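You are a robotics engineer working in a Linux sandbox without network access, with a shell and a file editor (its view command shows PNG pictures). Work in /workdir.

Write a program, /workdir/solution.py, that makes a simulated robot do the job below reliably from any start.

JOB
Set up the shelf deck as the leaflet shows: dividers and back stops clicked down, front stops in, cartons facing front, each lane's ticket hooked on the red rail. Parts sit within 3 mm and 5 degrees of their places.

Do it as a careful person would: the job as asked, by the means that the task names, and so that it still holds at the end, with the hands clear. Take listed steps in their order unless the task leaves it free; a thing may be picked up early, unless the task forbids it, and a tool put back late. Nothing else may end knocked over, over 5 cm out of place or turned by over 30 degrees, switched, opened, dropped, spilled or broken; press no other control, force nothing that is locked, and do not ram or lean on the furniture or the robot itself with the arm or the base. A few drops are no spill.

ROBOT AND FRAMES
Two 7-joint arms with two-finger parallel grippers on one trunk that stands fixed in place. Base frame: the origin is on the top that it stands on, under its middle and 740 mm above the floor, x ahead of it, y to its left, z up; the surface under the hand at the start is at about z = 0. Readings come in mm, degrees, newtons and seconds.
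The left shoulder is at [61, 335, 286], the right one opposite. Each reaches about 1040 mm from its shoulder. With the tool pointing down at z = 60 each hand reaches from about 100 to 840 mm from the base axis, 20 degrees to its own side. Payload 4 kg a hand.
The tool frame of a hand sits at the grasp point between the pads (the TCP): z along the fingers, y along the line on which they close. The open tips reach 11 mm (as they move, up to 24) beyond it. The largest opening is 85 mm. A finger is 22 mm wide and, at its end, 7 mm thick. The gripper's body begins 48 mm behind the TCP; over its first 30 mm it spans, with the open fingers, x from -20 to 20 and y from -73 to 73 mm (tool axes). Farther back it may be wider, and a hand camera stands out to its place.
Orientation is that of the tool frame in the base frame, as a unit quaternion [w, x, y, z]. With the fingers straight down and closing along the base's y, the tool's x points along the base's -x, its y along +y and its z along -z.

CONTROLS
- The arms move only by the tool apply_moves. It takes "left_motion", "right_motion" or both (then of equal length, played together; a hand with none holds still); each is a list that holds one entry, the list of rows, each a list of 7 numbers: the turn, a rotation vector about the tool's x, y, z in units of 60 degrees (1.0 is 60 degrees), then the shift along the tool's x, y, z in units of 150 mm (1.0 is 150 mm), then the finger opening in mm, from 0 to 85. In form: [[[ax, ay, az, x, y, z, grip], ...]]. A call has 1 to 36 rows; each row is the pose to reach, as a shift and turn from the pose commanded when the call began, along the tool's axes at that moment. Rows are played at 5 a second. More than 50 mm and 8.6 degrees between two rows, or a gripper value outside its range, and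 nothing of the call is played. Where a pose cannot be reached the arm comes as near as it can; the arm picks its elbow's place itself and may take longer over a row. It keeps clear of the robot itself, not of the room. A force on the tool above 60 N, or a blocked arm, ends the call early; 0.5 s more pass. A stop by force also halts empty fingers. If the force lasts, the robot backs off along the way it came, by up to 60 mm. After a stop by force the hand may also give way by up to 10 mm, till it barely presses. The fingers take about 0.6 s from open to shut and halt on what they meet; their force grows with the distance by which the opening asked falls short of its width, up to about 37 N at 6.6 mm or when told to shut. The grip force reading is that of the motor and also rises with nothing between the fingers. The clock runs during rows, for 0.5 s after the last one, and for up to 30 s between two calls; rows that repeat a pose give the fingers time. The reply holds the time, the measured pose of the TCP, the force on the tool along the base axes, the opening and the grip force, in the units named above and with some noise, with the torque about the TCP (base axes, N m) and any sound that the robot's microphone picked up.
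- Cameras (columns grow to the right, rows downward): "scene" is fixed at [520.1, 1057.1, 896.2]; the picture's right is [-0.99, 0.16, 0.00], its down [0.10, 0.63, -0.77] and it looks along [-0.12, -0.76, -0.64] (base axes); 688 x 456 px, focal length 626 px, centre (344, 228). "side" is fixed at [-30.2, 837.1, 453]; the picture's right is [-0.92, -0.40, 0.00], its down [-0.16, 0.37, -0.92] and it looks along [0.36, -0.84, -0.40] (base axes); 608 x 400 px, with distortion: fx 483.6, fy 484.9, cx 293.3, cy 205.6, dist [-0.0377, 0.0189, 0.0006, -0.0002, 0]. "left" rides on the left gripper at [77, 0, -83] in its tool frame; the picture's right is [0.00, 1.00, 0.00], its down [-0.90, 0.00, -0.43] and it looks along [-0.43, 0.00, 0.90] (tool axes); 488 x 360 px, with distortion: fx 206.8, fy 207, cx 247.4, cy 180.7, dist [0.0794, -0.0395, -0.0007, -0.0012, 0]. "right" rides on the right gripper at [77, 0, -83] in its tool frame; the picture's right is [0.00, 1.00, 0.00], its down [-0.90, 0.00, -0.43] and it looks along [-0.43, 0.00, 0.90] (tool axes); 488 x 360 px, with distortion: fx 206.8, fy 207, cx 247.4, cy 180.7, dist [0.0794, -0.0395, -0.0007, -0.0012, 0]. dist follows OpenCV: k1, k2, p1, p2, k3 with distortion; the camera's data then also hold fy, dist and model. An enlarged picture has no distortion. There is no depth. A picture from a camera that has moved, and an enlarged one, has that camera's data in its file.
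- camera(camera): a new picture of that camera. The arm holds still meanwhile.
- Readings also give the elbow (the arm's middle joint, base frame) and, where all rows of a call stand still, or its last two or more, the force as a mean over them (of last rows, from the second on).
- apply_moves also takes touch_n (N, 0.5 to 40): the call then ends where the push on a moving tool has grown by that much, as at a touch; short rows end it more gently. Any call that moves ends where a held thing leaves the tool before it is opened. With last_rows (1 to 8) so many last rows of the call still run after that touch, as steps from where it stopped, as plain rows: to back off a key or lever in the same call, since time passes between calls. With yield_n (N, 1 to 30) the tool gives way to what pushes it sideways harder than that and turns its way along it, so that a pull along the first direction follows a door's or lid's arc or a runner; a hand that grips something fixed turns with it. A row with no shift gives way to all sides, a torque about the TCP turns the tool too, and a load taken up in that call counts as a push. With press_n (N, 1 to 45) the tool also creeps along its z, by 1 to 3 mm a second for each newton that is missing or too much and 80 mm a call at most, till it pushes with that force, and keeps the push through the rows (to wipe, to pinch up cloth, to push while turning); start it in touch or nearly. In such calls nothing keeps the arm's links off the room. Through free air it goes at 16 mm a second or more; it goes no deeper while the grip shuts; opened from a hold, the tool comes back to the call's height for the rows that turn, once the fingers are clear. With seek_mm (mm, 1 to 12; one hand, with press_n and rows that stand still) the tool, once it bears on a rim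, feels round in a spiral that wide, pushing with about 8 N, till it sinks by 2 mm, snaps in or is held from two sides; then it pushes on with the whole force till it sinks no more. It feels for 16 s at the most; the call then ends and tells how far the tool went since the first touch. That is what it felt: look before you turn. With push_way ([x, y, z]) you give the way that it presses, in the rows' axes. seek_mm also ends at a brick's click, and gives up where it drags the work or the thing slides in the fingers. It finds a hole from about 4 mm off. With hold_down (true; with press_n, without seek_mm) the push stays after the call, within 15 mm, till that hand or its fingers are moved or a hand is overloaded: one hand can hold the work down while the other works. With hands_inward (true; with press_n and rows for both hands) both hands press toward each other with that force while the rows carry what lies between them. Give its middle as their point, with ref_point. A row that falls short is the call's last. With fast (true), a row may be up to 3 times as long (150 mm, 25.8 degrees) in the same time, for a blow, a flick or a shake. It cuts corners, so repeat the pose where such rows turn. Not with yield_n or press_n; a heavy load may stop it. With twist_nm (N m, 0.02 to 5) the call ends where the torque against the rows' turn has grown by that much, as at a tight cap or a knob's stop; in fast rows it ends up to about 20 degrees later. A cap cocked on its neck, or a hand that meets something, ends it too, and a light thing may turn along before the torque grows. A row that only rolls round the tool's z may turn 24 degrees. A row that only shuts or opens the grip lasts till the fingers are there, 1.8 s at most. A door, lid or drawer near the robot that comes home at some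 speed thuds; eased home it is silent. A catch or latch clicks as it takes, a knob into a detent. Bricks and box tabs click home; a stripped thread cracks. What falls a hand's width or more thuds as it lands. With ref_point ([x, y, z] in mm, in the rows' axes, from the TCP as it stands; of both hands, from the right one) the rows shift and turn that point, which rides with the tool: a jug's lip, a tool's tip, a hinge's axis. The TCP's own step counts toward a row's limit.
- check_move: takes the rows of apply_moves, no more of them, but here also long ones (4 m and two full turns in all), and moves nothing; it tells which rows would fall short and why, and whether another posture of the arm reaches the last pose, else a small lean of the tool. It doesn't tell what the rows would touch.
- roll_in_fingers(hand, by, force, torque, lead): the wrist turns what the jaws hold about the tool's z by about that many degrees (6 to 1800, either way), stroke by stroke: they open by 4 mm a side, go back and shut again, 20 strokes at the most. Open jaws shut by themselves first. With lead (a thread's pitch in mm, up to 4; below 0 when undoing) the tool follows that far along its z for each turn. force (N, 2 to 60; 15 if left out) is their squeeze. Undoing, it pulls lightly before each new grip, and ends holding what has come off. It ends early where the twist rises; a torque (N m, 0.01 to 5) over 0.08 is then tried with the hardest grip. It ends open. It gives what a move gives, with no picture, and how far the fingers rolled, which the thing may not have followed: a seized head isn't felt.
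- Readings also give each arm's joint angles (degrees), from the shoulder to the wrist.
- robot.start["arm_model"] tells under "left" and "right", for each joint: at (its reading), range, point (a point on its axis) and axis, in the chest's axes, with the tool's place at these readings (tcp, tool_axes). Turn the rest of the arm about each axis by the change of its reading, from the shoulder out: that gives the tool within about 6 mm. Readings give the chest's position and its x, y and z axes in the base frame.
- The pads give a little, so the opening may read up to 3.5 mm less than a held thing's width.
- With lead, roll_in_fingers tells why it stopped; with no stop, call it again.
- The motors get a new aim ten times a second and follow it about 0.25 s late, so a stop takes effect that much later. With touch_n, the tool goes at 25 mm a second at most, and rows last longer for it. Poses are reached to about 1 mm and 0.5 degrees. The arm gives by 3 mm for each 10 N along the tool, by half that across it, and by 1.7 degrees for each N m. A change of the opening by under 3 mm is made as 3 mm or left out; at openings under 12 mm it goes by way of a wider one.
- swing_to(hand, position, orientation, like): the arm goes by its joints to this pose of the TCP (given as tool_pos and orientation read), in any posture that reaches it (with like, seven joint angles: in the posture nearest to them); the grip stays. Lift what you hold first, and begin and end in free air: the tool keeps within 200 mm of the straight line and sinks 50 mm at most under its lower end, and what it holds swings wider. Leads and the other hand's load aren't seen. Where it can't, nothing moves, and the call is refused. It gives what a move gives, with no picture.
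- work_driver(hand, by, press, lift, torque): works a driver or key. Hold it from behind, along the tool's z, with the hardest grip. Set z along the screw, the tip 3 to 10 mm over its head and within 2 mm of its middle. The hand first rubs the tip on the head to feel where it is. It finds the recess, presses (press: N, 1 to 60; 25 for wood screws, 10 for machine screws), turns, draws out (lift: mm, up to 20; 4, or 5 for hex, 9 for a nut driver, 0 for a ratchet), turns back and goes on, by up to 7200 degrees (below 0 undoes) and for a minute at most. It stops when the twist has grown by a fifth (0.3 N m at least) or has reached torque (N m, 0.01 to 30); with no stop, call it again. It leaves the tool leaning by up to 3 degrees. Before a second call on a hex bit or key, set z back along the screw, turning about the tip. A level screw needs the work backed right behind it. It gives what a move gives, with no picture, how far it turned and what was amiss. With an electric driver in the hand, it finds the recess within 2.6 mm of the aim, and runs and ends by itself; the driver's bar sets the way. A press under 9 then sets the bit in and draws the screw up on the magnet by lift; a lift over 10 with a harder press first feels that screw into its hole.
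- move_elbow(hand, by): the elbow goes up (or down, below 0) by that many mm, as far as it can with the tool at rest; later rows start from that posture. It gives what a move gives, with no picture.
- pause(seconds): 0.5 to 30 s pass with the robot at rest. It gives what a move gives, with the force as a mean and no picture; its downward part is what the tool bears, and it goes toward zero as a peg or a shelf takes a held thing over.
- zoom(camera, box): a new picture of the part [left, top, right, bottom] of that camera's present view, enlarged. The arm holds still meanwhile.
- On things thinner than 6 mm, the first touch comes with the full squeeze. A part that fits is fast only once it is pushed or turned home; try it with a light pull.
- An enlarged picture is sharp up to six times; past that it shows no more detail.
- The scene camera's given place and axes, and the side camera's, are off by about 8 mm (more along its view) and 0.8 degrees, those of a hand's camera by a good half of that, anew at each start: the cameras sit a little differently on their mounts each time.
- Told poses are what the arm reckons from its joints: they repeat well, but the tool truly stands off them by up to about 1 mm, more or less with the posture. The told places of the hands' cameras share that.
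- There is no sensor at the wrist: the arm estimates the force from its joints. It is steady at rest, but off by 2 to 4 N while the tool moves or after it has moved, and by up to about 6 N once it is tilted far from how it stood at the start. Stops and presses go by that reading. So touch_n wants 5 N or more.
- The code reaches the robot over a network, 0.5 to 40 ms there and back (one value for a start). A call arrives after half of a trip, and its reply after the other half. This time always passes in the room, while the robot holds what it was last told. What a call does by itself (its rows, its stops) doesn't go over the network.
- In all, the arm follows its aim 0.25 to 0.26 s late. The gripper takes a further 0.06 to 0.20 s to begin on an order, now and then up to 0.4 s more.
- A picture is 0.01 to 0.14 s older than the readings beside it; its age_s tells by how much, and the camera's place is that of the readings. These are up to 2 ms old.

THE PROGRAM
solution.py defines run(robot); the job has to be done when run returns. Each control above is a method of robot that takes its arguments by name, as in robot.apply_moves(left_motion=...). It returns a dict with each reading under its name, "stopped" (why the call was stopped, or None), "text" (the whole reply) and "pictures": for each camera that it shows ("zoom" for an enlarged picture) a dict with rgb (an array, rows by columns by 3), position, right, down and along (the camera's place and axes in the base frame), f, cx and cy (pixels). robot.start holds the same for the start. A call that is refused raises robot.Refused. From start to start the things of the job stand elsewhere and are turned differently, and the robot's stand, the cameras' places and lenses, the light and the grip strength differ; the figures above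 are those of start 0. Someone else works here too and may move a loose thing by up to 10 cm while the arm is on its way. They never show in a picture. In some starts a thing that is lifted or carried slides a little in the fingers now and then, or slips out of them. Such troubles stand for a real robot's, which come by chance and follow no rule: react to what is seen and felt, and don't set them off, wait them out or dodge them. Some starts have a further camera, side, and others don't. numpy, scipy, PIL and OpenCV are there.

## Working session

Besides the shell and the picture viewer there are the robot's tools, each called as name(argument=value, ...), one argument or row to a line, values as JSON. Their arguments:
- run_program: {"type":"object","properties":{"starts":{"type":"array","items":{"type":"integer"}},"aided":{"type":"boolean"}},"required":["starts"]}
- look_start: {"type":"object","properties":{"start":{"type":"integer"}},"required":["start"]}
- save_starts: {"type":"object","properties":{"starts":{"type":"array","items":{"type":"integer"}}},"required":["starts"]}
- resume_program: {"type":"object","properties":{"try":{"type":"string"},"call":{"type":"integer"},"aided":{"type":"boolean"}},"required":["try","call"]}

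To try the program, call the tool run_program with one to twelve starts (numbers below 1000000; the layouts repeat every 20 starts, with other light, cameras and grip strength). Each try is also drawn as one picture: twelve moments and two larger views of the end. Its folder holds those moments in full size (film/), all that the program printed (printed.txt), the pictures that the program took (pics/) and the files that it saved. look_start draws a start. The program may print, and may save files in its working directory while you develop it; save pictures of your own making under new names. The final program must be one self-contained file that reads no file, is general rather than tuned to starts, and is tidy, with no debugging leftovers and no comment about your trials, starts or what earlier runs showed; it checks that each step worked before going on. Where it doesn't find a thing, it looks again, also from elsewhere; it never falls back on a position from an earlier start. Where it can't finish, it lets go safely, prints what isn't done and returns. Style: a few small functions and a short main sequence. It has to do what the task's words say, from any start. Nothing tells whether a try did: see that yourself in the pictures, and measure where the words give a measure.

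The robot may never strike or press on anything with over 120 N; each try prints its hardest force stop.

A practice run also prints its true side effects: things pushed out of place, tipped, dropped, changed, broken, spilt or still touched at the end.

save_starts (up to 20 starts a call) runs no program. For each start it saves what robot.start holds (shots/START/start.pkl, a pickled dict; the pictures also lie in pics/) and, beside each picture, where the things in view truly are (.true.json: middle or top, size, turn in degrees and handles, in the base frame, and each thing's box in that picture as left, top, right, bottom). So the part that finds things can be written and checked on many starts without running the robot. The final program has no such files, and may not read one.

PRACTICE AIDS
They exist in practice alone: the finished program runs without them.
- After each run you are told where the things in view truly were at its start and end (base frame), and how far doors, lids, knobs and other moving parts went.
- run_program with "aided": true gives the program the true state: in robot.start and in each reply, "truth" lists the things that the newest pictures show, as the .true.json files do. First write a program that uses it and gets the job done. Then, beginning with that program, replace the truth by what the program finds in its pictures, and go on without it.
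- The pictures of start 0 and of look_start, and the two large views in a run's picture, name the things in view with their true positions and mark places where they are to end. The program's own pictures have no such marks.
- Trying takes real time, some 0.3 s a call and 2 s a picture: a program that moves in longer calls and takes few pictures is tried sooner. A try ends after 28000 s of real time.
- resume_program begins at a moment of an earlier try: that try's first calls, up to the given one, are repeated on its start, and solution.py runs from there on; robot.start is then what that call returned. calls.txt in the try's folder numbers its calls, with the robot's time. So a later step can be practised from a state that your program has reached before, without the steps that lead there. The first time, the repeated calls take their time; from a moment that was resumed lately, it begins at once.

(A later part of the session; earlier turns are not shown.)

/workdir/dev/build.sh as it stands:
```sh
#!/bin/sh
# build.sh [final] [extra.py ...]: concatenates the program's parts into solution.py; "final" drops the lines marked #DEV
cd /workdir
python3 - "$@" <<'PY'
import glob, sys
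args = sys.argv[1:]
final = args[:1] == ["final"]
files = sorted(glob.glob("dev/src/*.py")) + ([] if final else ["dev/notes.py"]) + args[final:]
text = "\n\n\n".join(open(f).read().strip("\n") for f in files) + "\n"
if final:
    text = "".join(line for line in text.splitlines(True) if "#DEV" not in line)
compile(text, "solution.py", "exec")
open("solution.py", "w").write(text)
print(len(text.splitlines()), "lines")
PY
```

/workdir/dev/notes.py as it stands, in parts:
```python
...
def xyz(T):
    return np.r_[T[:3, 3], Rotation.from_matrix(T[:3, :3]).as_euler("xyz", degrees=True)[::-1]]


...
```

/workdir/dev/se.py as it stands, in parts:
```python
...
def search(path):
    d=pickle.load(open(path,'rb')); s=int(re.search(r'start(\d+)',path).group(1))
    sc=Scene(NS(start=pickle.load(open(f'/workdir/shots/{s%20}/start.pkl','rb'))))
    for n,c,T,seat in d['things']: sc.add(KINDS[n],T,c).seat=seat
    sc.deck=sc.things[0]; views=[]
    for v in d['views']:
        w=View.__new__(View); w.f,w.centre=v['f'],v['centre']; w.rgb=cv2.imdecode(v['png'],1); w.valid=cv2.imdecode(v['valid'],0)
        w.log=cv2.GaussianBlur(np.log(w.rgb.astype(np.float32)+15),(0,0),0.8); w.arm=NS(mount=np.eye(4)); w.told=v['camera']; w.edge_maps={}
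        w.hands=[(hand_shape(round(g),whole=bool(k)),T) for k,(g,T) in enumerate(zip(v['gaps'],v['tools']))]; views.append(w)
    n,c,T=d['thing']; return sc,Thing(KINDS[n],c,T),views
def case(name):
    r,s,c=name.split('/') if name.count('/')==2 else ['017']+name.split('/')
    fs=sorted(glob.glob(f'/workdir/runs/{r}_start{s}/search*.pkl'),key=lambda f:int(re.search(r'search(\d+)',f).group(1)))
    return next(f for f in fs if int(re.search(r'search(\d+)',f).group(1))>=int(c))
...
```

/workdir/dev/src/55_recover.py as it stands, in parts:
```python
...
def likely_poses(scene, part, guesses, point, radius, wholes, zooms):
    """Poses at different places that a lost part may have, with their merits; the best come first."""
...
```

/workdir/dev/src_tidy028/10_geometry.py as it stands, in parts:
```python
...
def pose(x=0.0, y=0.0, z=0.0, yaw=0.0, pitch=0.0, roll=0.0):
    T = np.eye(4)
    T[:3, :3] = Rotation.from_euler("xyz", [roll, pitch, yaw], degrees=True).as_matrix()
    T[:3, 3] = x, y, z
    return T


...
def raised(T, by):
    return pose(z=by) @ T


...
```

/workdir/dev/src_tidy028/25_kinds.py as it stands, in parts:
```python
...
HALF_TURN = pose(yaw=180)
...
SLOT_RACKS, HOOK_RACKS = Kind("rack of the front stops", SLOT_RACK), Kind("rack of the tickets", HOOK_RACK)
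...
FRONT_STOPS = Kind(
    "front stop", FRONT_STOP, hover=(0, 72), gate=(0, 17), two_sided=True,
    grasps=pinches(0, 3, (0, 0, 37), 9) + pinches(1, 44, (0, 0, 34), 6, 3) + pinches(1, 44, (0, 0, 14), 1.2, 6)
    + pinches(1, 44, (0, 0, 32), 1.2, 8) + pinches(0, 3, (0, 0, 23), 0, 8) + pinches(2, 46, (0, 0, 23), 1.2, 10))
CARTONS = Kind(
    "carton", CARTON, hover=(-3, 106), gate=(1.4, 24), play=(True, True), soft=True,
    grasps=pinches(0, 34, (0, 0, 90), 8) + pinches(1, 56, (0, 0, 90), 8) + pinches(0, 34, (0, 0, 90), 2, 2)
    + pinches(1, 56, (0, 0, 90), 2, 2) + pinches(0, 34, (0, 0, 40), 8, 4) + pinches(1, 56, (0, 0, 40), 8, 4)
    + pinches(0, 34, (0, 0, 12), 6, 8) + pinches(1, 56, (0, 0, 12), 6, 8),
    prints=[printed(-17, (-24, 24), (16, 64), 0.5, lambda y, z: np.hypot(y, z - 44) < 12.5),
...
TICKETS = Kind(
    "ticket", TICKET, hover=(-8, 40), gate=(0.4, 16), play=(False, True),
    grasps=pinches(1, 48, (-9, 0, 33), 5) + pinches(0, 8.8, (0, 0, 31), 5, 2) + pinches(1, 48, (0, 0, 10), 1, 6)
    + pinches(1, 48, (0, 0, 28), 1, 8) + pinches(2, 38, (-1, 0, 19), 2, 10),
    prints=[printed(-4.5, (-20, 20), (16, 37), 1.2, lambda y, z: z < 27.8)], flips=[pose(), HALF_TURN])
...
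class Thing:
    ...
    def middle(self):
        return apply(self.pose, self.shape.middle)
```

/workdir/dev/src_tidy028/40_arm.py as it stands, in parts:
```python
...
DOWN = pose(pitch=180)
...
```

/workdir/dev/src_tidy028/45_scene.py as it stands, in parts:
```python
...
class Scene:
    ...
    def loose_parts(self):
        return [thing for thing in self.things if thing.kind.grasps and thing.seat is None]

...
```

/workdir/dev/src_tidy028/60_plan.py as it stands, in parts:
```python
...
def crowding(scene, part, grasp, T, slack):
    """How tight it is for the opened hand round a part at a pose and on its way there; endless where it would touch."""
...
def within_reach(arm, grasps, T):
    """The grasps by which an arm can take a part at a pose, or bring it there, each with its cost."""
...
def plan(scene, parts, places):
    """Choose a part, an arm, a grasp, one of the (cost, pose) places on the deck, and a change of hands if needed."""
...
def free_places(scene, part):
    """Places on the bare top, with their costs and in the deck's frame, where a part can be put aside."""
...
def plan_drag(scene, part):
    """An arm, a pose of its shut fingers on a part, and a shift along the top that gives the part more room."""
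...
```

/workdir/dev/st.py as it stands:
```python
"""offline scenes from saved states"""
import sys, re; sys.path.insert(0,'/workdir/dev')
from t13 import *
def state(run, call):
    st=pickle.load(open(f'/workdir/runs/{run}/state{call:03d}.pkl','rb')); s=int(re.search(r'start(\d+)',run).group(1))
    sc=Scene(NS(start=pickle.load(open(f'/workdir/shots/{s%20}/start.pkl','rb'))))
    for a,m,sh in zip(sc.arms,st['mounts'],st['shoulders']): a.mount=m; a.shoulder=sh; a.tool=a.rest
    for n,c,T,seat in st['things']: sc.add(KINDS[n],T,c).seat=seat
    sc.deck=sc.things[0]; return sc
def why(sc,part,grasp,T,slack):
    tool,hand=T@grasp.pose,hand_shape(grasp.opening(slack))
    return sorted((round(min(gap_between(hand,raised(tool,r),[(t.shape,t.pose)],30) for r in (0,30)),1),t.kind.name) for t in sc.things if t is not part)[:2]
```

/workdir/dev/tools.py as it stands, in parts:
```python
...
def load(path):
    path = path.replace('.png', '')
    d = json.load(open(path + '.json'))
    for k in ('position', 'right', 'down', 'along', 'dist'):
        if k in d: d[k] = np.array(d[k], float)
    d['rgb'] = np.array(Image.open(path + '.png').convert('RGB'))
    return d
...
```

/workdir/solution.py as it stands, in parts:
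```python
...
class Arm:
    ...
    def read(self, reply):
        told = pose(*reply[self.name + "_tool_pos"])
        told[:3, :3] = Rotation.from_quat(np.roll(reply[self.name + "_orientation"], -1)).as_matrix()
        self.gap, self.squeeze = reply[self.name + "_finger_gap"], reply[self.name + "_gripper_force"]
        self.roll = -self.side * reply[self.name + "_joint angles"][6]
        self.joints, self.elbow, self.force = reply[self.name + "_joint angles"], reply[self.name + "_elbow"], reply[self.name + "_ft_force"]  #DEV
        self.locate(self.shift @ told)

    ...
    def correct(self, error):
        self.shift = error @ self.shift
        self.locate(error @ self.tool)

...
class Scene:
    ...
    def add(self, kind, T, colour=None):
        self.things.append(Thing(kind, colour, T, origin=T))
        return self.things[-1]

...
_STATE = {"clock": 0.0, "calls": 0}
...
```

```bash
cd /workdir; sed -i 's/w.arm=NS(mount=np.eye(4)); w.told/w.arm=NS(mount=np.eye(4)); w.shift=np.eye(4); w.told/' dev/se.py; cat > dev/t52.py <<'EOF'
from se import *
for name in sys.argv[1:]:
    sc,t,views=search(case(name)); t0=time.time()
    res=likely_poses(sc,t,[t.pose],np.r_[t.middle[:2],20],130,views[0::2],views[1::2])
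    print(name,t.kind.name,[(round(m,2),xyz(T).round().tolist()) for m,T in res[:3]],round(time.time()-t0))
EOF
cd dev; (python3 t52.py 028/67/1627 028/67/1658 028/62/963 & python3 t52.py 028/76/813 028/76/992 028/69/606; wait)
```

```text
028/76/813 front stop [(np.float64(0.27), [544.0, 113.0, 3.0, -11.0, -90.0, -80.0]), (np.float64(0.07), [517.0, 153.0, 26.0, -1.0, -12.0, 89.0]), (0.0, [542.0, 150.0, 4.0, -10.0, 0.0, 1.0])] 32
028/76/992 front stop [(0.0, [551.0, 157.0, 35.0, -5.0, 22.0, 15.0]), (0.0, [549.0, 133.0, 3.0, -13.0, -1.0, -0.0]), (0.0, [552.0, 177.0, 5.0, -177.0, -0.0, 0.0])] 30
028/69/606 front stop [(np.float64(0.71), [528.0, -227.0, 2.0, 103.0, -89.0, -151.0])] 32
028/67/1627 front stop [(np.float64(0.25), [514.0, 44.0, 35.0, -178.0, 35.0, -162.0]), (np.float64(0.15), [364.0, -127.0, 4.0, -13.0, -1.0, 2.0]), (0.0, [399.0, -26.0, 168.0, -90.0, -78.0, 23.0])] 34
028/67/1658 front stop [(0.0, [541.0, 27.0, -6.0, -6.0, -30.0, 21.0]), (0.0, [546.0, 48.0, 5.0, -168.0, 0.0, -2.0])] 32
028/62/963 front stop [(np.float64(0.65), [494.0, -52.0, 2.0, 53.0, -89.0, -52.0])] 33
```

```bash
cd /workdir; cat > dev/t53.py <<'EOF'
from st import *
sc=state('028_start64',1656)
part=[t for t in sc.loose_parts() if t.kind is CARTONS][0]
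arm,p,T,shift=plan_drag(sc,part); print(arm.name,xyz(T@DOWN).round(),shift[:2,3])
part.pose=shift@part.pose
place=pose(-42.2,0,34)
for k in range(3):
  try: plan(sc,[part],[(0,place),(6,raised(place,14))]); break
  except Blocked as e:
    print(e)
    try: plan(sc,[part],free_places(sc,part)); break
    except Blocked as e:
        arm,p,T,shift=plan_drag(sc,part); print(arm.name,xyz(T@DOWN).round(),shift[:2,3]); part.pose=shift@part.pose
EOF
cd dev; python3 t53.py
```

```text
left [475.   1.  57.  90.  -0.   0.] [15.  0.]
carton green [486 -48 17 0.0 90 -85] left total 39 w 56 pick [490 -8.5 29 85 -0.0 0.0] put [311 70 156 -180 -0.0 -0.0] HANDOVER crowd 7.0 4.6 
```

```bash
cd /workdir; cat > dev/resume.py <<'EOF'
"""resume.py RUN_DIR:CALL ... [extra.py]: builds solution.py so that it goes on from the states saved at those calls (told apart by the clock)"""
import sys, pickle, subprocess, base64, re
states = {}
for arg in [a for a in sys.argv[1:] if ':' in a]:
    run, call = arg.split(':'); call = int(call)
    st = pickle.load(open(f'/workdir/runs/{run}/state{call:03d}.pkl', 'rb'))
    for l in st['lens']: l['rgb'] = l['rgb'].shape
    s = int(re.search(r'start(\d+)', run).group(1))
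    start = pickle.load(open(f'/workdir/shots/{s % 20}/start.pkl', 'rb'))
    st['model'] = {k: start[k] for k in ('arm_model', 'chest position')}
    st['call'] = call
    clocks = [float(m.group(2)) for m in re.finditer(r'^ *\d+ c(\d+) +([\d.]+)', open(f'/workdir/runs/{run}/log.txt').read(), re.M) if int(m.group(1)) <= call]
    states[clocks[-1]] = st
print(sorted(states))
open('/workdir/dev/_resume.py', 'w').write(f'''
import base64
_STS = _pickle.loads(base64.b64decode({base64.b64encode(pickle.dumps(states))!r}))
_ST = {{}}
_run = run
def survey(scene):
    kinds = {{k.name: k for k in globals().values() if isinstance(k, Kind)}}
    for a, m, e, s in zip(scene.arms, _ST["mounts"], _ST["eyes"], _ST["shoulders"]):
        a.mount, a.eye, a.shoulder = m, e, s
    for a, s in zip(scene.arms, _ST["shifts"]):
        a.correct(s)
    for n, c, T, seat in _ST["things"]:
        scene.add(kinds[n], T, c).seat = seat
    scene.deck = scene.things[0]
    return _ST["lanes"]
def run(robot):
    reply = robot.pause(seconds=0.5)
    _ST.update(_STS[min(_STS, key=lambda c: abs(c - robot.start.get("clock", reply["clock"])))])
    for l in _ST["lens"]: l["rgb"] = np.zeros(l["rgb"], np.uint8)
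    robot.start = dict(reply, pictures=dict(zip(("left", "right"), _ST["lens"])), **_ST["model"])
    _STATE["calls"] = _ST["call"] + 1
    _run(robot)
''')
subprocess.run(['sh', '/workdir/dev/build.sh', 'dev/_resume.py'] + [a for a in sys.argv[1:] if ':' not in a])
EOF
cat > dev/until_cartons.py <<'EOF'
# practice only: ends a try once the front stops are in
_steps = steps
def steps(lanes):
    job = _steps(lanes)
    return job
_still_open = still_open
def still_open(scene, job):
    left = _still_open(scene, job)
    if left and left[0].kind is CARTONS and len(left) == 9 and not scene.lost and not getattr(scene, "ended", False):
        scene.ended = True
        raise SystemExit
    return left
_run2 = run
def run(robot):
    try:
        _run2(robot)
    except SystemExit:
        pass
EOF
ls runs/028_start67/state7* runs/028_start69/state5*; python3 dev/resume.py 028_start62:1008 028_start67:731 028_start69:540 028_start64:1656 028_start61:784 028_start76:1112 dev/until_cartons.py
```

```text
runs/028_start67/state705.pkl
runs/028_start67/state731.pkl
runs/028_start67/state797.pkl
runs/028_start69/state540.pkl
2101 lines
[744.8, 1039.5, 1107.7, 1478.4, 1644.2, 2373.3]
```

resume_program(
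  try="028_start69",
  call=540,
)

```text
start 69: the program ran to its end; ended at 5477 s after 3228 calls; force stops 0; side effects: none; picture: runs/029_start69/film.png
truly, at the start (base frame, mm): front stop middle [308.0, -136.0, 28.0], turned -95.0 degrees; serum carton middle [426.0, -272.0, 50.0], turned -90.0 degrees; serum carton middle [544.0, -159.0, 50.0], turned -70.0 degrees; price ticket middle [194.0, -143.0, 39.0], turned -70.0 degrees; front stop middle [301.0, -214.0, 28.0], turned -95.0 degrees; serum carton middle [488.0, 15.0, 50.0], turned -92.0 degrees; serum carton middle [483.0, -316.0, 50.0], turned -102.0 degrees; price ticket middle [220.0, -216.0, 39.0], turned -70.0 degrees; front stop middle [294.0, -291.0, 28.0], turned -95.0 degrees; serum carton middle [464.0, -185.0, 50.0], turned 166.0 degrees; serum carton middle [416.0, -110.0, 50.0], turned -76.0 degrees; price ticket middle [167.0, -70.0, 39.0], turned -70.0 degrees; lane divider middle [295.0, 220.0, 29.0], turned -88.0 degrees; lane divider middle [328.0, 287.0, 29.0], turned -87.0 degrees; lane divider middle [230.0, 325.0, 29.0], turned -90.0 degrees; lane divider middle [312.0, 418.0, 29.0], turned -93.0 degrees
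truly, at the end (base frame, mm): front stop middle [401.0, 4.0, 45.0], turned -178.0 degrees; serum carton middle [426.0, -272.0, 50.0], turned -90.0 degrees; serum carton middle [544.0, -159.0, 50.0], turned -70.0 degrees; price ticket middle [194.0, -143.0, 39.0], turned -70.0 degrees; front stop middle [291.0, 134.0, 45.0], turned -91.0 degrees; serum carton middle [264.0, 310.0, 50.0], turned 0.0 degrees; serum carton middle [483.0, -316.0, 50.0], turned -102.0 degrees; price ticket middle [220.0, -216.0, 39.0], turned -70.0 degrees; front stop middle [291.0, 70.0, 45.0], turned -90.0 degrees; serum carton middle [413.0, 310.0, 50.0], turned -90.0 degrees; serum carton middle [293.0, 429.0, 50.0], turned 0.0 degrees; price ticket middle [167.0, -70.0, 39.0], turned -70.0 degrees; lane divider middle [353.0, -26.0, 63.0], turned -90.0 degrees; lane divider middle [353.0, 102.0, 63.0], turned -90.0 degrees; lane divider middle [353.0, 38.0, 63.0], turned -90.0 degrees; lane divider middle [353.0, 166.0, 63.0], turned -90.0 degrees
Stopped, as a front stop is not where it was. Not done: front stop, pink carton, blue carton, green carton, pink carton, blue carton, green carton, pink ticket, blue ticket, green ticket
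```

resume_program(
  try="028_start67",
  call=731,
)

```text
start 67: the program ran to its end; ended at 5652 s after 3016 calls; force stops 0; side effects: none; picture: runs/030_start67/film.png
truly, at the start (base frame, mm): front stop middle [273.0, -34.0, 28.0], turned -100.0 degrees; serum carton middle [345.0, -116.0, 50.0], turned -101.0 degrees; serum carton middle [572.0, -105.0, 50.0], turned -100.0 degrees; price ticket middle [127.0, 12.0, 39.0], turned -86.0 degrees; front stop middle [259.0, -111.0, 28.0], turned -100.0 degrees; serum carton middle [376.0, 1.0, 50.0], turned -76.0 degrees; serum carton middle [453.0, -183.0, 50.0], turned -105.0 degrees; price ticket middle [133.0, -65.0, 39.0], turned -86.0 degrees; front stop middle [245.0, -188.0, 28.0], turned -100.0 degrees; serum carton middle [434.0, 10.0, 50.0], turned -90.0 degrees; serum carton middle [435.0, -74.0, 50.0], turned -90.0 degrees; price ticket middle [121.0, 90.0, 39.0], turned -86.0 degrees; lane divider middle [320.0, 356.0, 29.0], turned -91.0 degrees; lane divider middle [298.0, 399.0, 29.0], turned -90.0 degrees; lane divider middle [345.0, 459.0, 29.0], turned -93.0 degrees; lane divider middle [317.0, 527.0, 29.0], turned -72.0 degrees
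truly, at the end (base frame, mm): front stop middle [291.0, 170.0, 45.0], turned -90.0 degrees; serum carton middle [345.0, -116.0, 50.0], turned -101.0 degrees; serum carton middle [572.0, -105.0, 50.0], turned -100.0 degrees; price ticket middle [127.0, 12.0, 39.0], turned -86.0 degrees; front stop middle [492.0, 382.0, 2.0], turned -132.0 degrees; serum carton middle [233.0, 531.0, 50.0], turned 0.0 degrees; serum carton middle [453.0, -183.0, 50.0], turned -105.0 degrees; price ticket middle [133.0, -65.0, 39.0], turned -86.0 degrees; front stop middle [291.0, 234.0, 45.0], turned -90.0 degrees; serum carton middle [381.0, 409.0, 50.0], turned -91.0 degrees; serum carton middle [233.0, 411.0, 50.0], turned 0.0 degrees; price ticket middle [121.0, 90.0, 39.0], turned -86.0 degrees; lane divider middle [353.0, 74.0, 63.0], turned -90.0 degrees; lane divider middle [353.0, 138.0, 63.0], turned -90.0 degrees; lane divider middle [353.0, 202.0, 63.0], turned -90.0 degrees; lane divider middle [353.0, 266.0, 63.0], turned -90.0 degrees
Stopped, as a front stop is not where it was. Not done: front stop, pink carton, blue carton, green carton, pink carton, blue carton, green carton, pink ticket, blue ticket, green ticket
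```

resume_program(
  try="028_start62",
  call=1008,
)

```text
start 62: the program ran to its end; ended at 1569 s after 53 calls; force stops 0; side effects: none; picture: runs/031_start62/film.png
truly, at the start (base frame, mm): front stop middle [292.0, -139.0, 28.0], turned -82.0 degrees; serum carton middle [380.0, -343.0, 50.0], turned -80.0 degrees; serum carton middle [598.0, -152.0, 50.0], turned -119.0 degrees; price ticket middle [175.0, -136.0, 39.0], turned -101.0 degrees; front stop middle [303.0, -217.0, 28.0], turned -82.0 degrees; serum carton middle [403.0, -123.0, 50.0], turned -103.0 degrees; serum carton middle [586.0, -256.0, 50.0], turned -82.0 degrees; price ticket middle [159.0, -212.0, 39.0], turned -101.0 degrees; front stop middle [313.0, -294.0, 28.0], turned -82.0 degrees; serum carton middle [501.0, -212.0, 50.0], turned -66.0 degrees; serum carton middle [516.0, -64.0, 50.0], turned -95.0 degrees; price ticket middle [190.0, -60.0, 39.0], turned -101.0 degrees; lane divider middle [222.0, 251.0, 29.0], turned -82.0 degrees; lane divider middle [284.0, 302.0, 29.0], turned -89.0 degrees; lane divider middle [281.0, 352.0, 29.0], turned -80.0 degrees; lane divider middle [306.0, 435.0, 29.0], turned -99.0 degrees
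truly, at the end (base frame, mm): front stop middle [291.0, 134.0, 45.0], turned -90.0 degrees; serum carton middle [380.0, -343.0, 50.0], turned -80.0 degrees; serum carton middle [598.0, -152.0, 50.0], turned -119.0 degrees; price ticket middle [175.0, -136.0, 39.0], turned -101.0 degrees; front stop middle [291.0, 6.0, 45.0], turned -90.0 degrees; serum carton middle [403.0, -123.0, 50.0], turned -103.0 degrees; serum carton middle [586.0, -256.0, 50.0], turned -82.0 degrees; price ticket middle [159.0, -212.0, 39.0], turned -101.0 degrees; front stop middle [292.0, 70.0, 45.0], turned -90.0 degrees; serum carton middle [501.0, -212.0, 50.0], turned -66.0 degrees; serum carton middle [516.0, -64.0, 50.0], turned -95.0 degrees; price ticket middle [190.0, -60.0, 39.0], turned -101.0 degrees; lane divider middle [353.0, 38.0, 63.0], turned -90.0 degrees; lane divider middle [353.0, 166.0, 63.0], turned -90.0 degrees; lane divider middle [353.0, 102.0, 63.0], turned -90.0 degrees; lane divider middle [353.0, -26.0, 63.0], turned 90.0 degrees
```

resume_program(
  try="028_start61",
  call=784,
)

```text
start 61: the program ran to its end; ended at 2089 s after 594 calls; force stops 0; side effects: none; picture: runs/032_start61/film.png
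truly, at the start (base frame, mm): front stop middle [225.0, -63.0, 28.0], turned -58.0 degrees; serum carton middle [406.0, -243.0, 50.0], turned -102.0 degrees; serum carton middle [566.0, -106.0, 50.0], turned -111.0 degrees; price ticket middle [131.0, -68.0, 39.0], turned -89.0 degrees; front stop middle [266.0, -129.0, 28.0], turned -58.0 degrees; serum carton middle [413.0, 6.0, 50.0], turned -93.0 degrees; serum carton middle [470.0, -204.0, 50.0], turned -68.0 degrees; price ticket middle [133.0, -146.0, 39.0], turned -89.0 degrees; front stop middle [307.0, -195.0, 28.0], turned -58.0 degrees; serum carton middle [406.0, -81.0, 50.0], turned -73.0 degrees; serum carton middle [485.0, 11.0, 50.0], turned -91.0 degrees; price ticket middle [129.0, 10.0, 39.0], turned -89.0 degrees; lane divider middle [274.0, 327.0, 29.0], turned -81.0 degrees; lane divider middle [258.0, 390.0, 29.0], turned -94.0 degrees; lane divider middle [304.0, 448.0, 29.0], turned -99.0 degrees; lane divider middle [300.0, 517.0, 29.0], turned -84.0 degrees
truly, at the end (base frame, mm): front stop middle [399.0, 19.0, 102.0], turned 7.0 degrees; serum carton middle [292.0, 411.0, 50.0], turned 179.0 degrees; serum carton middle [566.0, -106.0, 50.0], turned -111.0 degrees; price ticket middle [131.0, -68.0, 39.0], turned -89.0 degrees; front stop middle [291.0, 234.0, 45.0], turned -90.0 degrees; serum carton middle [413.0, 6.0, 50.0], turned -93.0 degrees; serum carton middle [473.0, 531.0, 50.0], turned 0.0 degrees; price ticket middle [133.0, -146.0, 39.0], turned -89.0 degrees; front stop middle [385.0, -291.0, 2.0], turned 80.0 degrees; serum carton middle [406.0, -80.0, 50.0], turned -73.0 degrees; serum carton middle [485.0, 11.0, 50.0], turned -91.0 degrees; price ticket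 middle [129.0, 10.0, 39.0], turned -89.0 degrees; lane divider middle [353.0, 202.0, 63.0], turned -90.0 degrees; lane divider middle [353.0, 138.0, 63.0], turned -90.0 degrees; lane divider middle [353.0, 74.0, 63.0], turned -90.0 degrees; lane divider middle [353.0, 266.0, 63.0], turned -90.0 degrees
Stopped, as the hands cannot meet to pass the front stop. Not done: front stop, front stop, pink carton, blue carton, green carton, pink carton, blue carton, green carton, pink ticket, blue ticket, green ticket
```

```bash
cd /workdir; for r in 029 030 031 032; do python3 dev/ev.py $r | cut -c1-1800; done; for r in 029_start69 030_start67; do grep -E ' at |grip |SLIPP' runs/$r/log.txt | cut -c1-120 | head -16; done
```

```text
== 029_start69 inspect
  carton blue: c541:R32H SLIP(393,-23,267) HELDUP c1093:found(584,138,50 p-1 r-177) ASIDE-front MISS c1554:found(600,104,29 p3 r95) ASIDE-front MISS c1671:found(558,128,51 p-9 r168) L24H empty MISS c2068:found(573,145,3 p-88 r-89) ASIDE-front MISS c2144:found(581,157,-3 p17 r-19) ASIDE-front MISS c2354:found(573,143,2 p-87 r-86) ASIDE-front MISS c2439:found(568,152,35 p48 r157) ASIDE-front MISS c2524:found(569,149,31 p31 r101) ASIDE-front MISS c2730:found(557,148,51 p-5 r-180) L23H empty MISS c3057:found(564,1,26 p4 r-92) ASIDE-carton L2 BLOCKED c3131:found(265,310,0 p0 r0) ASIDE-front MISS c3399:found(400,27,44 p89 r-35) ASIDE-carton L6 BLOCKED c3473:found(294,429,0 p0 r0) ASIDE-front MISS c3531:found(400,27,44 p89 r-55) ASIDE-front MISS c3589:found(400,27,44 p88 r-21) ASIDE-front MISS c3647:found(400,27,44 p88 r-32) ASIDE-front MISS c3705:found(400,27,44 p89 r-37) ASIDE-front MISS c3763:found(400,27,44 p89 r-47) ASIDE-front MISS **FAILED**
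== 030_start67 inspect
  front stop: c732:R25H SLIP(392,-14,270) c829:found(451,19,62 p0 r180) ASIDE-carton L17 BLOCKED c903:found(380,409,0 p0 r0) R27H seen0.12 MISS c992:found(563,47,50 p-4 r-177) ASIDE-carton L3 BLOCKED c1066:found(232,531,0 p0 r0) ASIDE-front ASIDE-front BLOCKED c1127:found(372,-25,1 p-90 r-56) R26H ok
  front stop: ASIDE-front MISS c1301:found(563,46,49 p4 r175) ASIDE-front MISS c1429:found(564,47,46 p3 r164) ASIDE-front MISS c1528:found(569,47,42 p4 r151) ASIDE-front MISS c1649:found(568,48,41 p1 r149) ASIDE-front MISS c1759:found(568,48,41 p2 r148) ASIDE-front MISS c1898:found(568,47,42 p4 r150) ASIDE-front MISS c1997:found(567,49,40 p5 r151) ASIDE-front MISS c2118:found(568,48,43 p6 r151) ASIDE-front MISS c2228:found(538,43,33 p-4 r122) ASIDE-front MISS c2298:found(535,40,52 p-7 r-180) R25H empty MISS c2505:found(452,-79,60 p-1 r180) ASIDE-carton L22 BLOCKED c2575:found(232,411,0 p0 r0) L22H seen0.00 MISS c2698:found(533,20,25 p0 r91) ASIDE-front MISS c3108:found(534,15,53 p-6 r174) L25H empty MISS c3179:found(531,15,54 p-1 r174) R25H empty MISS c3256:found(531,-4,28 p1 r-84) ASIDE-front R52H empty MISS c3353:found(534,40,52 p5 r-174) L33H empty MISS c3655:found(491,260,1 p-90 r60) ASIDE-front L26 BLOCKED c3732:found(473,554,1 p-90 r90) L24H SLIP(455,428,177) **FAILED**
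== 031_start62 inspect
== 032_start61 inspect
  front stop: c785:R35H MISS c848:found(408,-295,1 p-90 r-10) R46H MISS c915:found(408,-295,1 p-90 r-10) R51H MISS c973:found(408,-295,1 p-90 r-10) R62H MISS c1040:found(408,-295,1 p-90 r-10) ASIDE-carton L5 BLOCKED c1119:found(473,531,0 p0 r0) ASIDE-front R38H empty NOMEET ASIDE-front R41H empty NOMEET ASIDE-front R46H empty NOMEET ASIDE-front R50H NOMEET ASIDE-front R54H NOMEET ASIDE-front R58H HELDUP ASIDE-front R67H empty NOMEET ASIDE-front R68H empty NOMEET ASIDE-front R73H c1287:STOP[stopped in row 3 (left hand): the arm was blocked (hand on the] HELDUP ASIDE-front R83H NOMEET R66H NOMEET R70H NOMEET R74H NOMEET R78H NOMEET R83H NOMEET **FAILED**
  front stop: ASIDE-front R105H **END**
 752 c547 758.6   at [-0.09 0.09 -0.09 -0.25 0.23 -0.02] [1.10 -0.10 -2.70]
 754 c548 760.1   grip 44.1 43.7 [0.70 -0.60 1.40]
 788 c562 782.4   taker at [0.26 0.07 -0.21 0.11 -0.05 -0.26]
 791 c563 784.3   SLIPPED [393.4 -22.8 266.8 -90.4 45.0 179.0] 0.00 33.8
 972 c649 906.3    check: left hand would fall short: row 13, 14, 15, 16 (row 13: joint 6, 7 at its end (1 is at the sho
 973 c650 906.3    check: left hand would fall short: row 14, 15, 16, 17 (row 14: joint 6, 7 at its end (1 is at the sho
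 973 c651 906.3    check: left hand would fall short: row 13, 14, 15, 16 (row 13: joint 6, 7 at its end (1 is at the sho
 974 c652 906.3    check: left hand would fall short: row 13, 14, 15, 16 (row 13: joint 6, 7 at its end (1 is at the sho
 975 c653 906.3    check: left hand would fall short: row 14, 15, 16, 17 (row 14: joint 6, 7 at its end (1 is at the sho
 976 c654 906.3    check: left hand would fall short: row 13, 14, 15, 16 (row 13: joint 6, 7 at its end (1 is at the sho
1368 c808 1168.2    check: left hand would fall short: row 25, 26, 27, 28, 29 (row 25: joint 6, 7 at its end (1 is at th
1369 c809 1168.2    check: left hand would fall short: row 13, 14, 15, 16 (row 13: joint 6, 7 at its end (1 is at the sh
1370 c810 1168.2    check: left hand would fall short: row 14, 15, 16, 17, 18 (row 14: joint 6, 7 at its end (1 is at th
1382 c816 1213.1    check: left hand would fall short: row 25, 26, 27, 28, 29 (row 25: joint 6, 7 at its end (1 is at th
1383 c817 1213.1    check: left hand would fall short: row 13, 14, 15, 16 (row 13: joint 6, 7 at its end (1 is at the sh
1383 c818 1213.1    check: left hand would fall short: row 14, 15, 16, 17, 18 (row 14: joint 6, 7 at its end (1 is at th
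 965 c743 1062.6   at [-0.54 0.02 -0.15 -0.11 -0.22 -0.10] [1.60 1.60 2.00]
 967 c744 1064.1   grip 43.9 44.1 [1.80 1.30 5.0]
 978 c747 1071.2   SLIPPED [392.3 -14.5 270.2 -90.2 45.0 179.5] 0.00 20.6
1055 c770 1087.5    check: right hand would fall short: row 25, 26, 27, 28 (row 25: joint 6, 7 at its end (1 is at the s
1056 c771 1087.5    check: right hand would fall short: row 13, 14, 15 (row 13: joint 6, 7 at its end (1 is at the shoul
1056 c772 1087.5    check: right hand would fall short: row 25, 26, 27, 28 (row 25: joint 6, 7 at its end (1 is at the s
1057 c773 1087.5    check: right hand would fall short: row 25, 26, 27, 28 (row 25: joint 6, 7 at its end (1 is at the s
1058 c774 1087.5    check: right hand would fall short: row 13, 14, 15 (row 13: joint 6, 7 at its end (1 is at the shoul
1059 c775 1087.5    check: right hand would fall short: row 25, 26, 27, 28 (row 25: joint 6, 7 at its end (1 is at the s
1116 c804 1163.4    check: left hand would fall short: row 25, 26, 27 (row 25: joint 6, 7 at its end (1 is at the should
1116 c805 1163.4    check: left hand would fall short: row 25, 26, 27, 28, 29 (row 25: joint 6, 7 at its end (1 is at th
1117 c806 1163.4    check: left hand would fall short: row 25, 26, 27 (row 25: joint 6, 7 at its end (1 is at the should
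1178 c836 1208.9   at [-0.72 0.13 0.04 -0.44 -0.05 -0.13] [0.10 1.10 1.50]
1180 c837 1210.3   grip 55.4 5.8 [0.30 1.30 1.80]
1259 c875 1253.8    check: left hand would fall short: row 13, 14 (row 13: joint 6, 7 at its end (1 is at the shoulder);
1260 c876 1253.8    check: left hand would fall short: row 13, 14 (row 13: joint 6, 7 at its end (1 is at the shoulder);
```

```bash
cd /workdir; cat > dev/t54.py <<'EOF'
from st import *
sc=state('028_start61',691)
parts=[t for t in sc.loose_parts() if t.kind is FRONT_STOPS]
for t in sc.things: print(t.kind.name,xyz(t.pose).round(),t.seat is not None) if t.kind in (FRONT_STOPS,SLOT_RACKS,HOOK_RACKS,TICKETS) else None
part=[p for p in parts if p.pose[2,3]>3][0]
for arm in sc.arms:
    c=within_reach(arm,FRONT_STOPS.grasps,part.pose)
    rows=[(round(cost,1),g.width,xyz(part.pose@g.pose@DOWN).round(),round(crowding(sc,part,g,part.pose,10),1),why(sc,part,g,part.pose,10)) for g,cost in c.items()]
    rows.sort(key=lambda r:(r[0]+min(r[3],99)))
    print(arm.name,len(rows), sum(r[3]<np.inf for r in rows))
    for r in rows[:3]: print('  ',r)
for y in (0,-64):
  place=pose(-62.1,y,22)
  try: plan(sc,[part],[(0,place),(0,place@HALF_TURN)]); print()
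  except Blocked as e: print(e)
EOF
cd dev; python3 t54.py; cd ..; grep -h 'plan front' runs/*_start{1,21,41}/log.txt 2>/dev/null | cut -c1-200 | tail -4; grep 'plan front' runs/028_start61/log.txt | cut -c1-220 | head -9
```

```text
rack of the front stops [ 266. -129.   -0. -148.    0.    0.] False
front stop [ 292.  234.   22. -180.   -0.   -0.] True
rack of the tickets [131. -68.   0.   0.   0.   0.] False
ticket [131. -68.  20.   0.   0.   0.] False
ticket [ 133. -145.   20.    1.    0.    0.] False
ticket [129.  10.  20.   1.   0.   0.] False
front stop [262.  52.  -0.  44.   7.   0.] False
front stop [ 408. -295.    1.    0.  -90.  -10.] False
 975 c636 770.4 plan front stop None [265.8 -129.3 5.0 -148.1 0.00 0.00] left total 2.38 w 3 pick [265.8 -129.3 57.1 121.9 -0.00 0.00] put [290.7 234.0 74.0 90.1 0.03 0.02]  crowd 0.00 1.08
1029 c662 817.2 plan front stop None [307.0 -195.5 5.0 -148.1 0.00 0.00] right total 2.21 w 3 pick [307.0 -195.5 57.1 121.9 -0.00 0.00] put [291.2 170.9 74.0 -89.9 -0.03 -0.02]  crowd 0.00 1.08
1082 c694 858.3 plan front stop None [264.3 4.1 1.00 0.00 -90.0 -170.0] left total 22.9 w 46 pick [286.9 8.1 21.3 100.0 0.00 -0.00] put [413.0 411.1 21.1 -89.9 -0.03 -0.02]  crowd 2.02 2.00
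1246 c776 983.8 plan front stop None [436.5 410.5 1.00 0.00 -90.0 -0.42] left total 24.5 w 44 pick [422.5 410.6 21.6 179.6 -0.00 0.00] put [291.3 106.9 74.1 -89.9 -0.03 -0.02] HANDOVER crowd 2.00 1.08
1314 c518 717.7 plan front stop None [224.5 -62.9 5.0 -148.1 0.00 0.00] left total 2.10 w 3 pick [224.5 -62.9 57.1 121.9 -0.00 0.00] put [290.9 234.1 74.1 90.0 -0.01 -0.01]  crowd 0.00 1.08
1481 c585 815.7 plan front stop None [265.7 -129.2 5.0 -148.1 0.00 0.00] left total 2.37 w 3 pick [265.7 -129.2 57.1 121.9 -0.00 0.00] put [290.9 234.1 74.1 90.0 -0.01 -0.01]  crowd 0.00 1.08
1566 c611 865.1 plan front stop None [306.8 -195.4 5.0 -148.1 0.00 0.00] right total 2.22 w 3 pick [306.8 -195.4 57.1 121.9 -0.00 0.00] put [290.9 170.1 74.1 -90.0 0.01 0.01]  crowd 0.00 1.08
1993 c784 1107.7 plan front stop None [407.8 -295.0 1.00 0.00 -90.0 -9.7] right total 34.6 w 44 pick [394.0 -292.7 21.6 170.3 -0.00 0.00] put [290.9 170.1 74.1 90.0 -0.01 -0.01] HANDOVER crowd 11.8 1.08
2215 c847 1207.1 plan front stop None [407.7 -295.0 1.00 0.00 -90.0 -9.6] right total 45.8 w 44 pick [393.9 -292.7 21.6 -9.6 0.00 0.00] put [290.9 170.1 74.1 90.0 -0.01 -0.01] HANDOVER crowd 11.8 1.08
2406 c914 1310.6 plan front stop None [407.6 -295.2 1.00 0.00 -90.0 -9.8] right total 50.6 w 44 pick [393.8 -292.8 21.6 170.2 -0.00 0.00] put [290.9 170.1 74.1 90.0 -0.01 -0.01] HANDOVER crowd 11.8 1.08
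2573 c972 1404.2 plan front stop None [407.7 -295.0 1.00 0.00 -90.0 -9.7] right total 61.8 w 44 pick [393.9 -292.7 21.6 -9.7 0.00 0.00] put [290.9 170.1 74.1 90.0 -0.01 -0.01] HANDOVER crowd 11.8 1.08
2935 c1118 1621.9 plan front stop None [262.2 51.6 -0.06 44.2 7.3 0.18] right total 38.5 w 44 pick [264.9 54.0 49.4 -135.8 2.72 -0.17] put [323.0 530.1 21.4 -180.0 0.01 -0.01] HANDOVER crowd 0.22 2.00
3027 c1147 1689.2 plan front stop None [396.1 6.4 233.7 60.2 -25.4 -0.11] right total 41.3 w 44 pick [384.6 -14.2 277.1 -119.6 34.9 0.23] put [323.0 530.1 21.4 -180.0 0.01 -0.01] HANDOVER crowd 0 2.00Traceback (most recent call last):
  File "/workdir/dev/t54.py", line 5, in <module>
    part=[p for p in parts if p.pose[2,3]>3][0]
         ~~~~~~~~~~~~~~~~~~~~~~~~~~~~~~~~~~~^^^
IndexError: list index out of range
```

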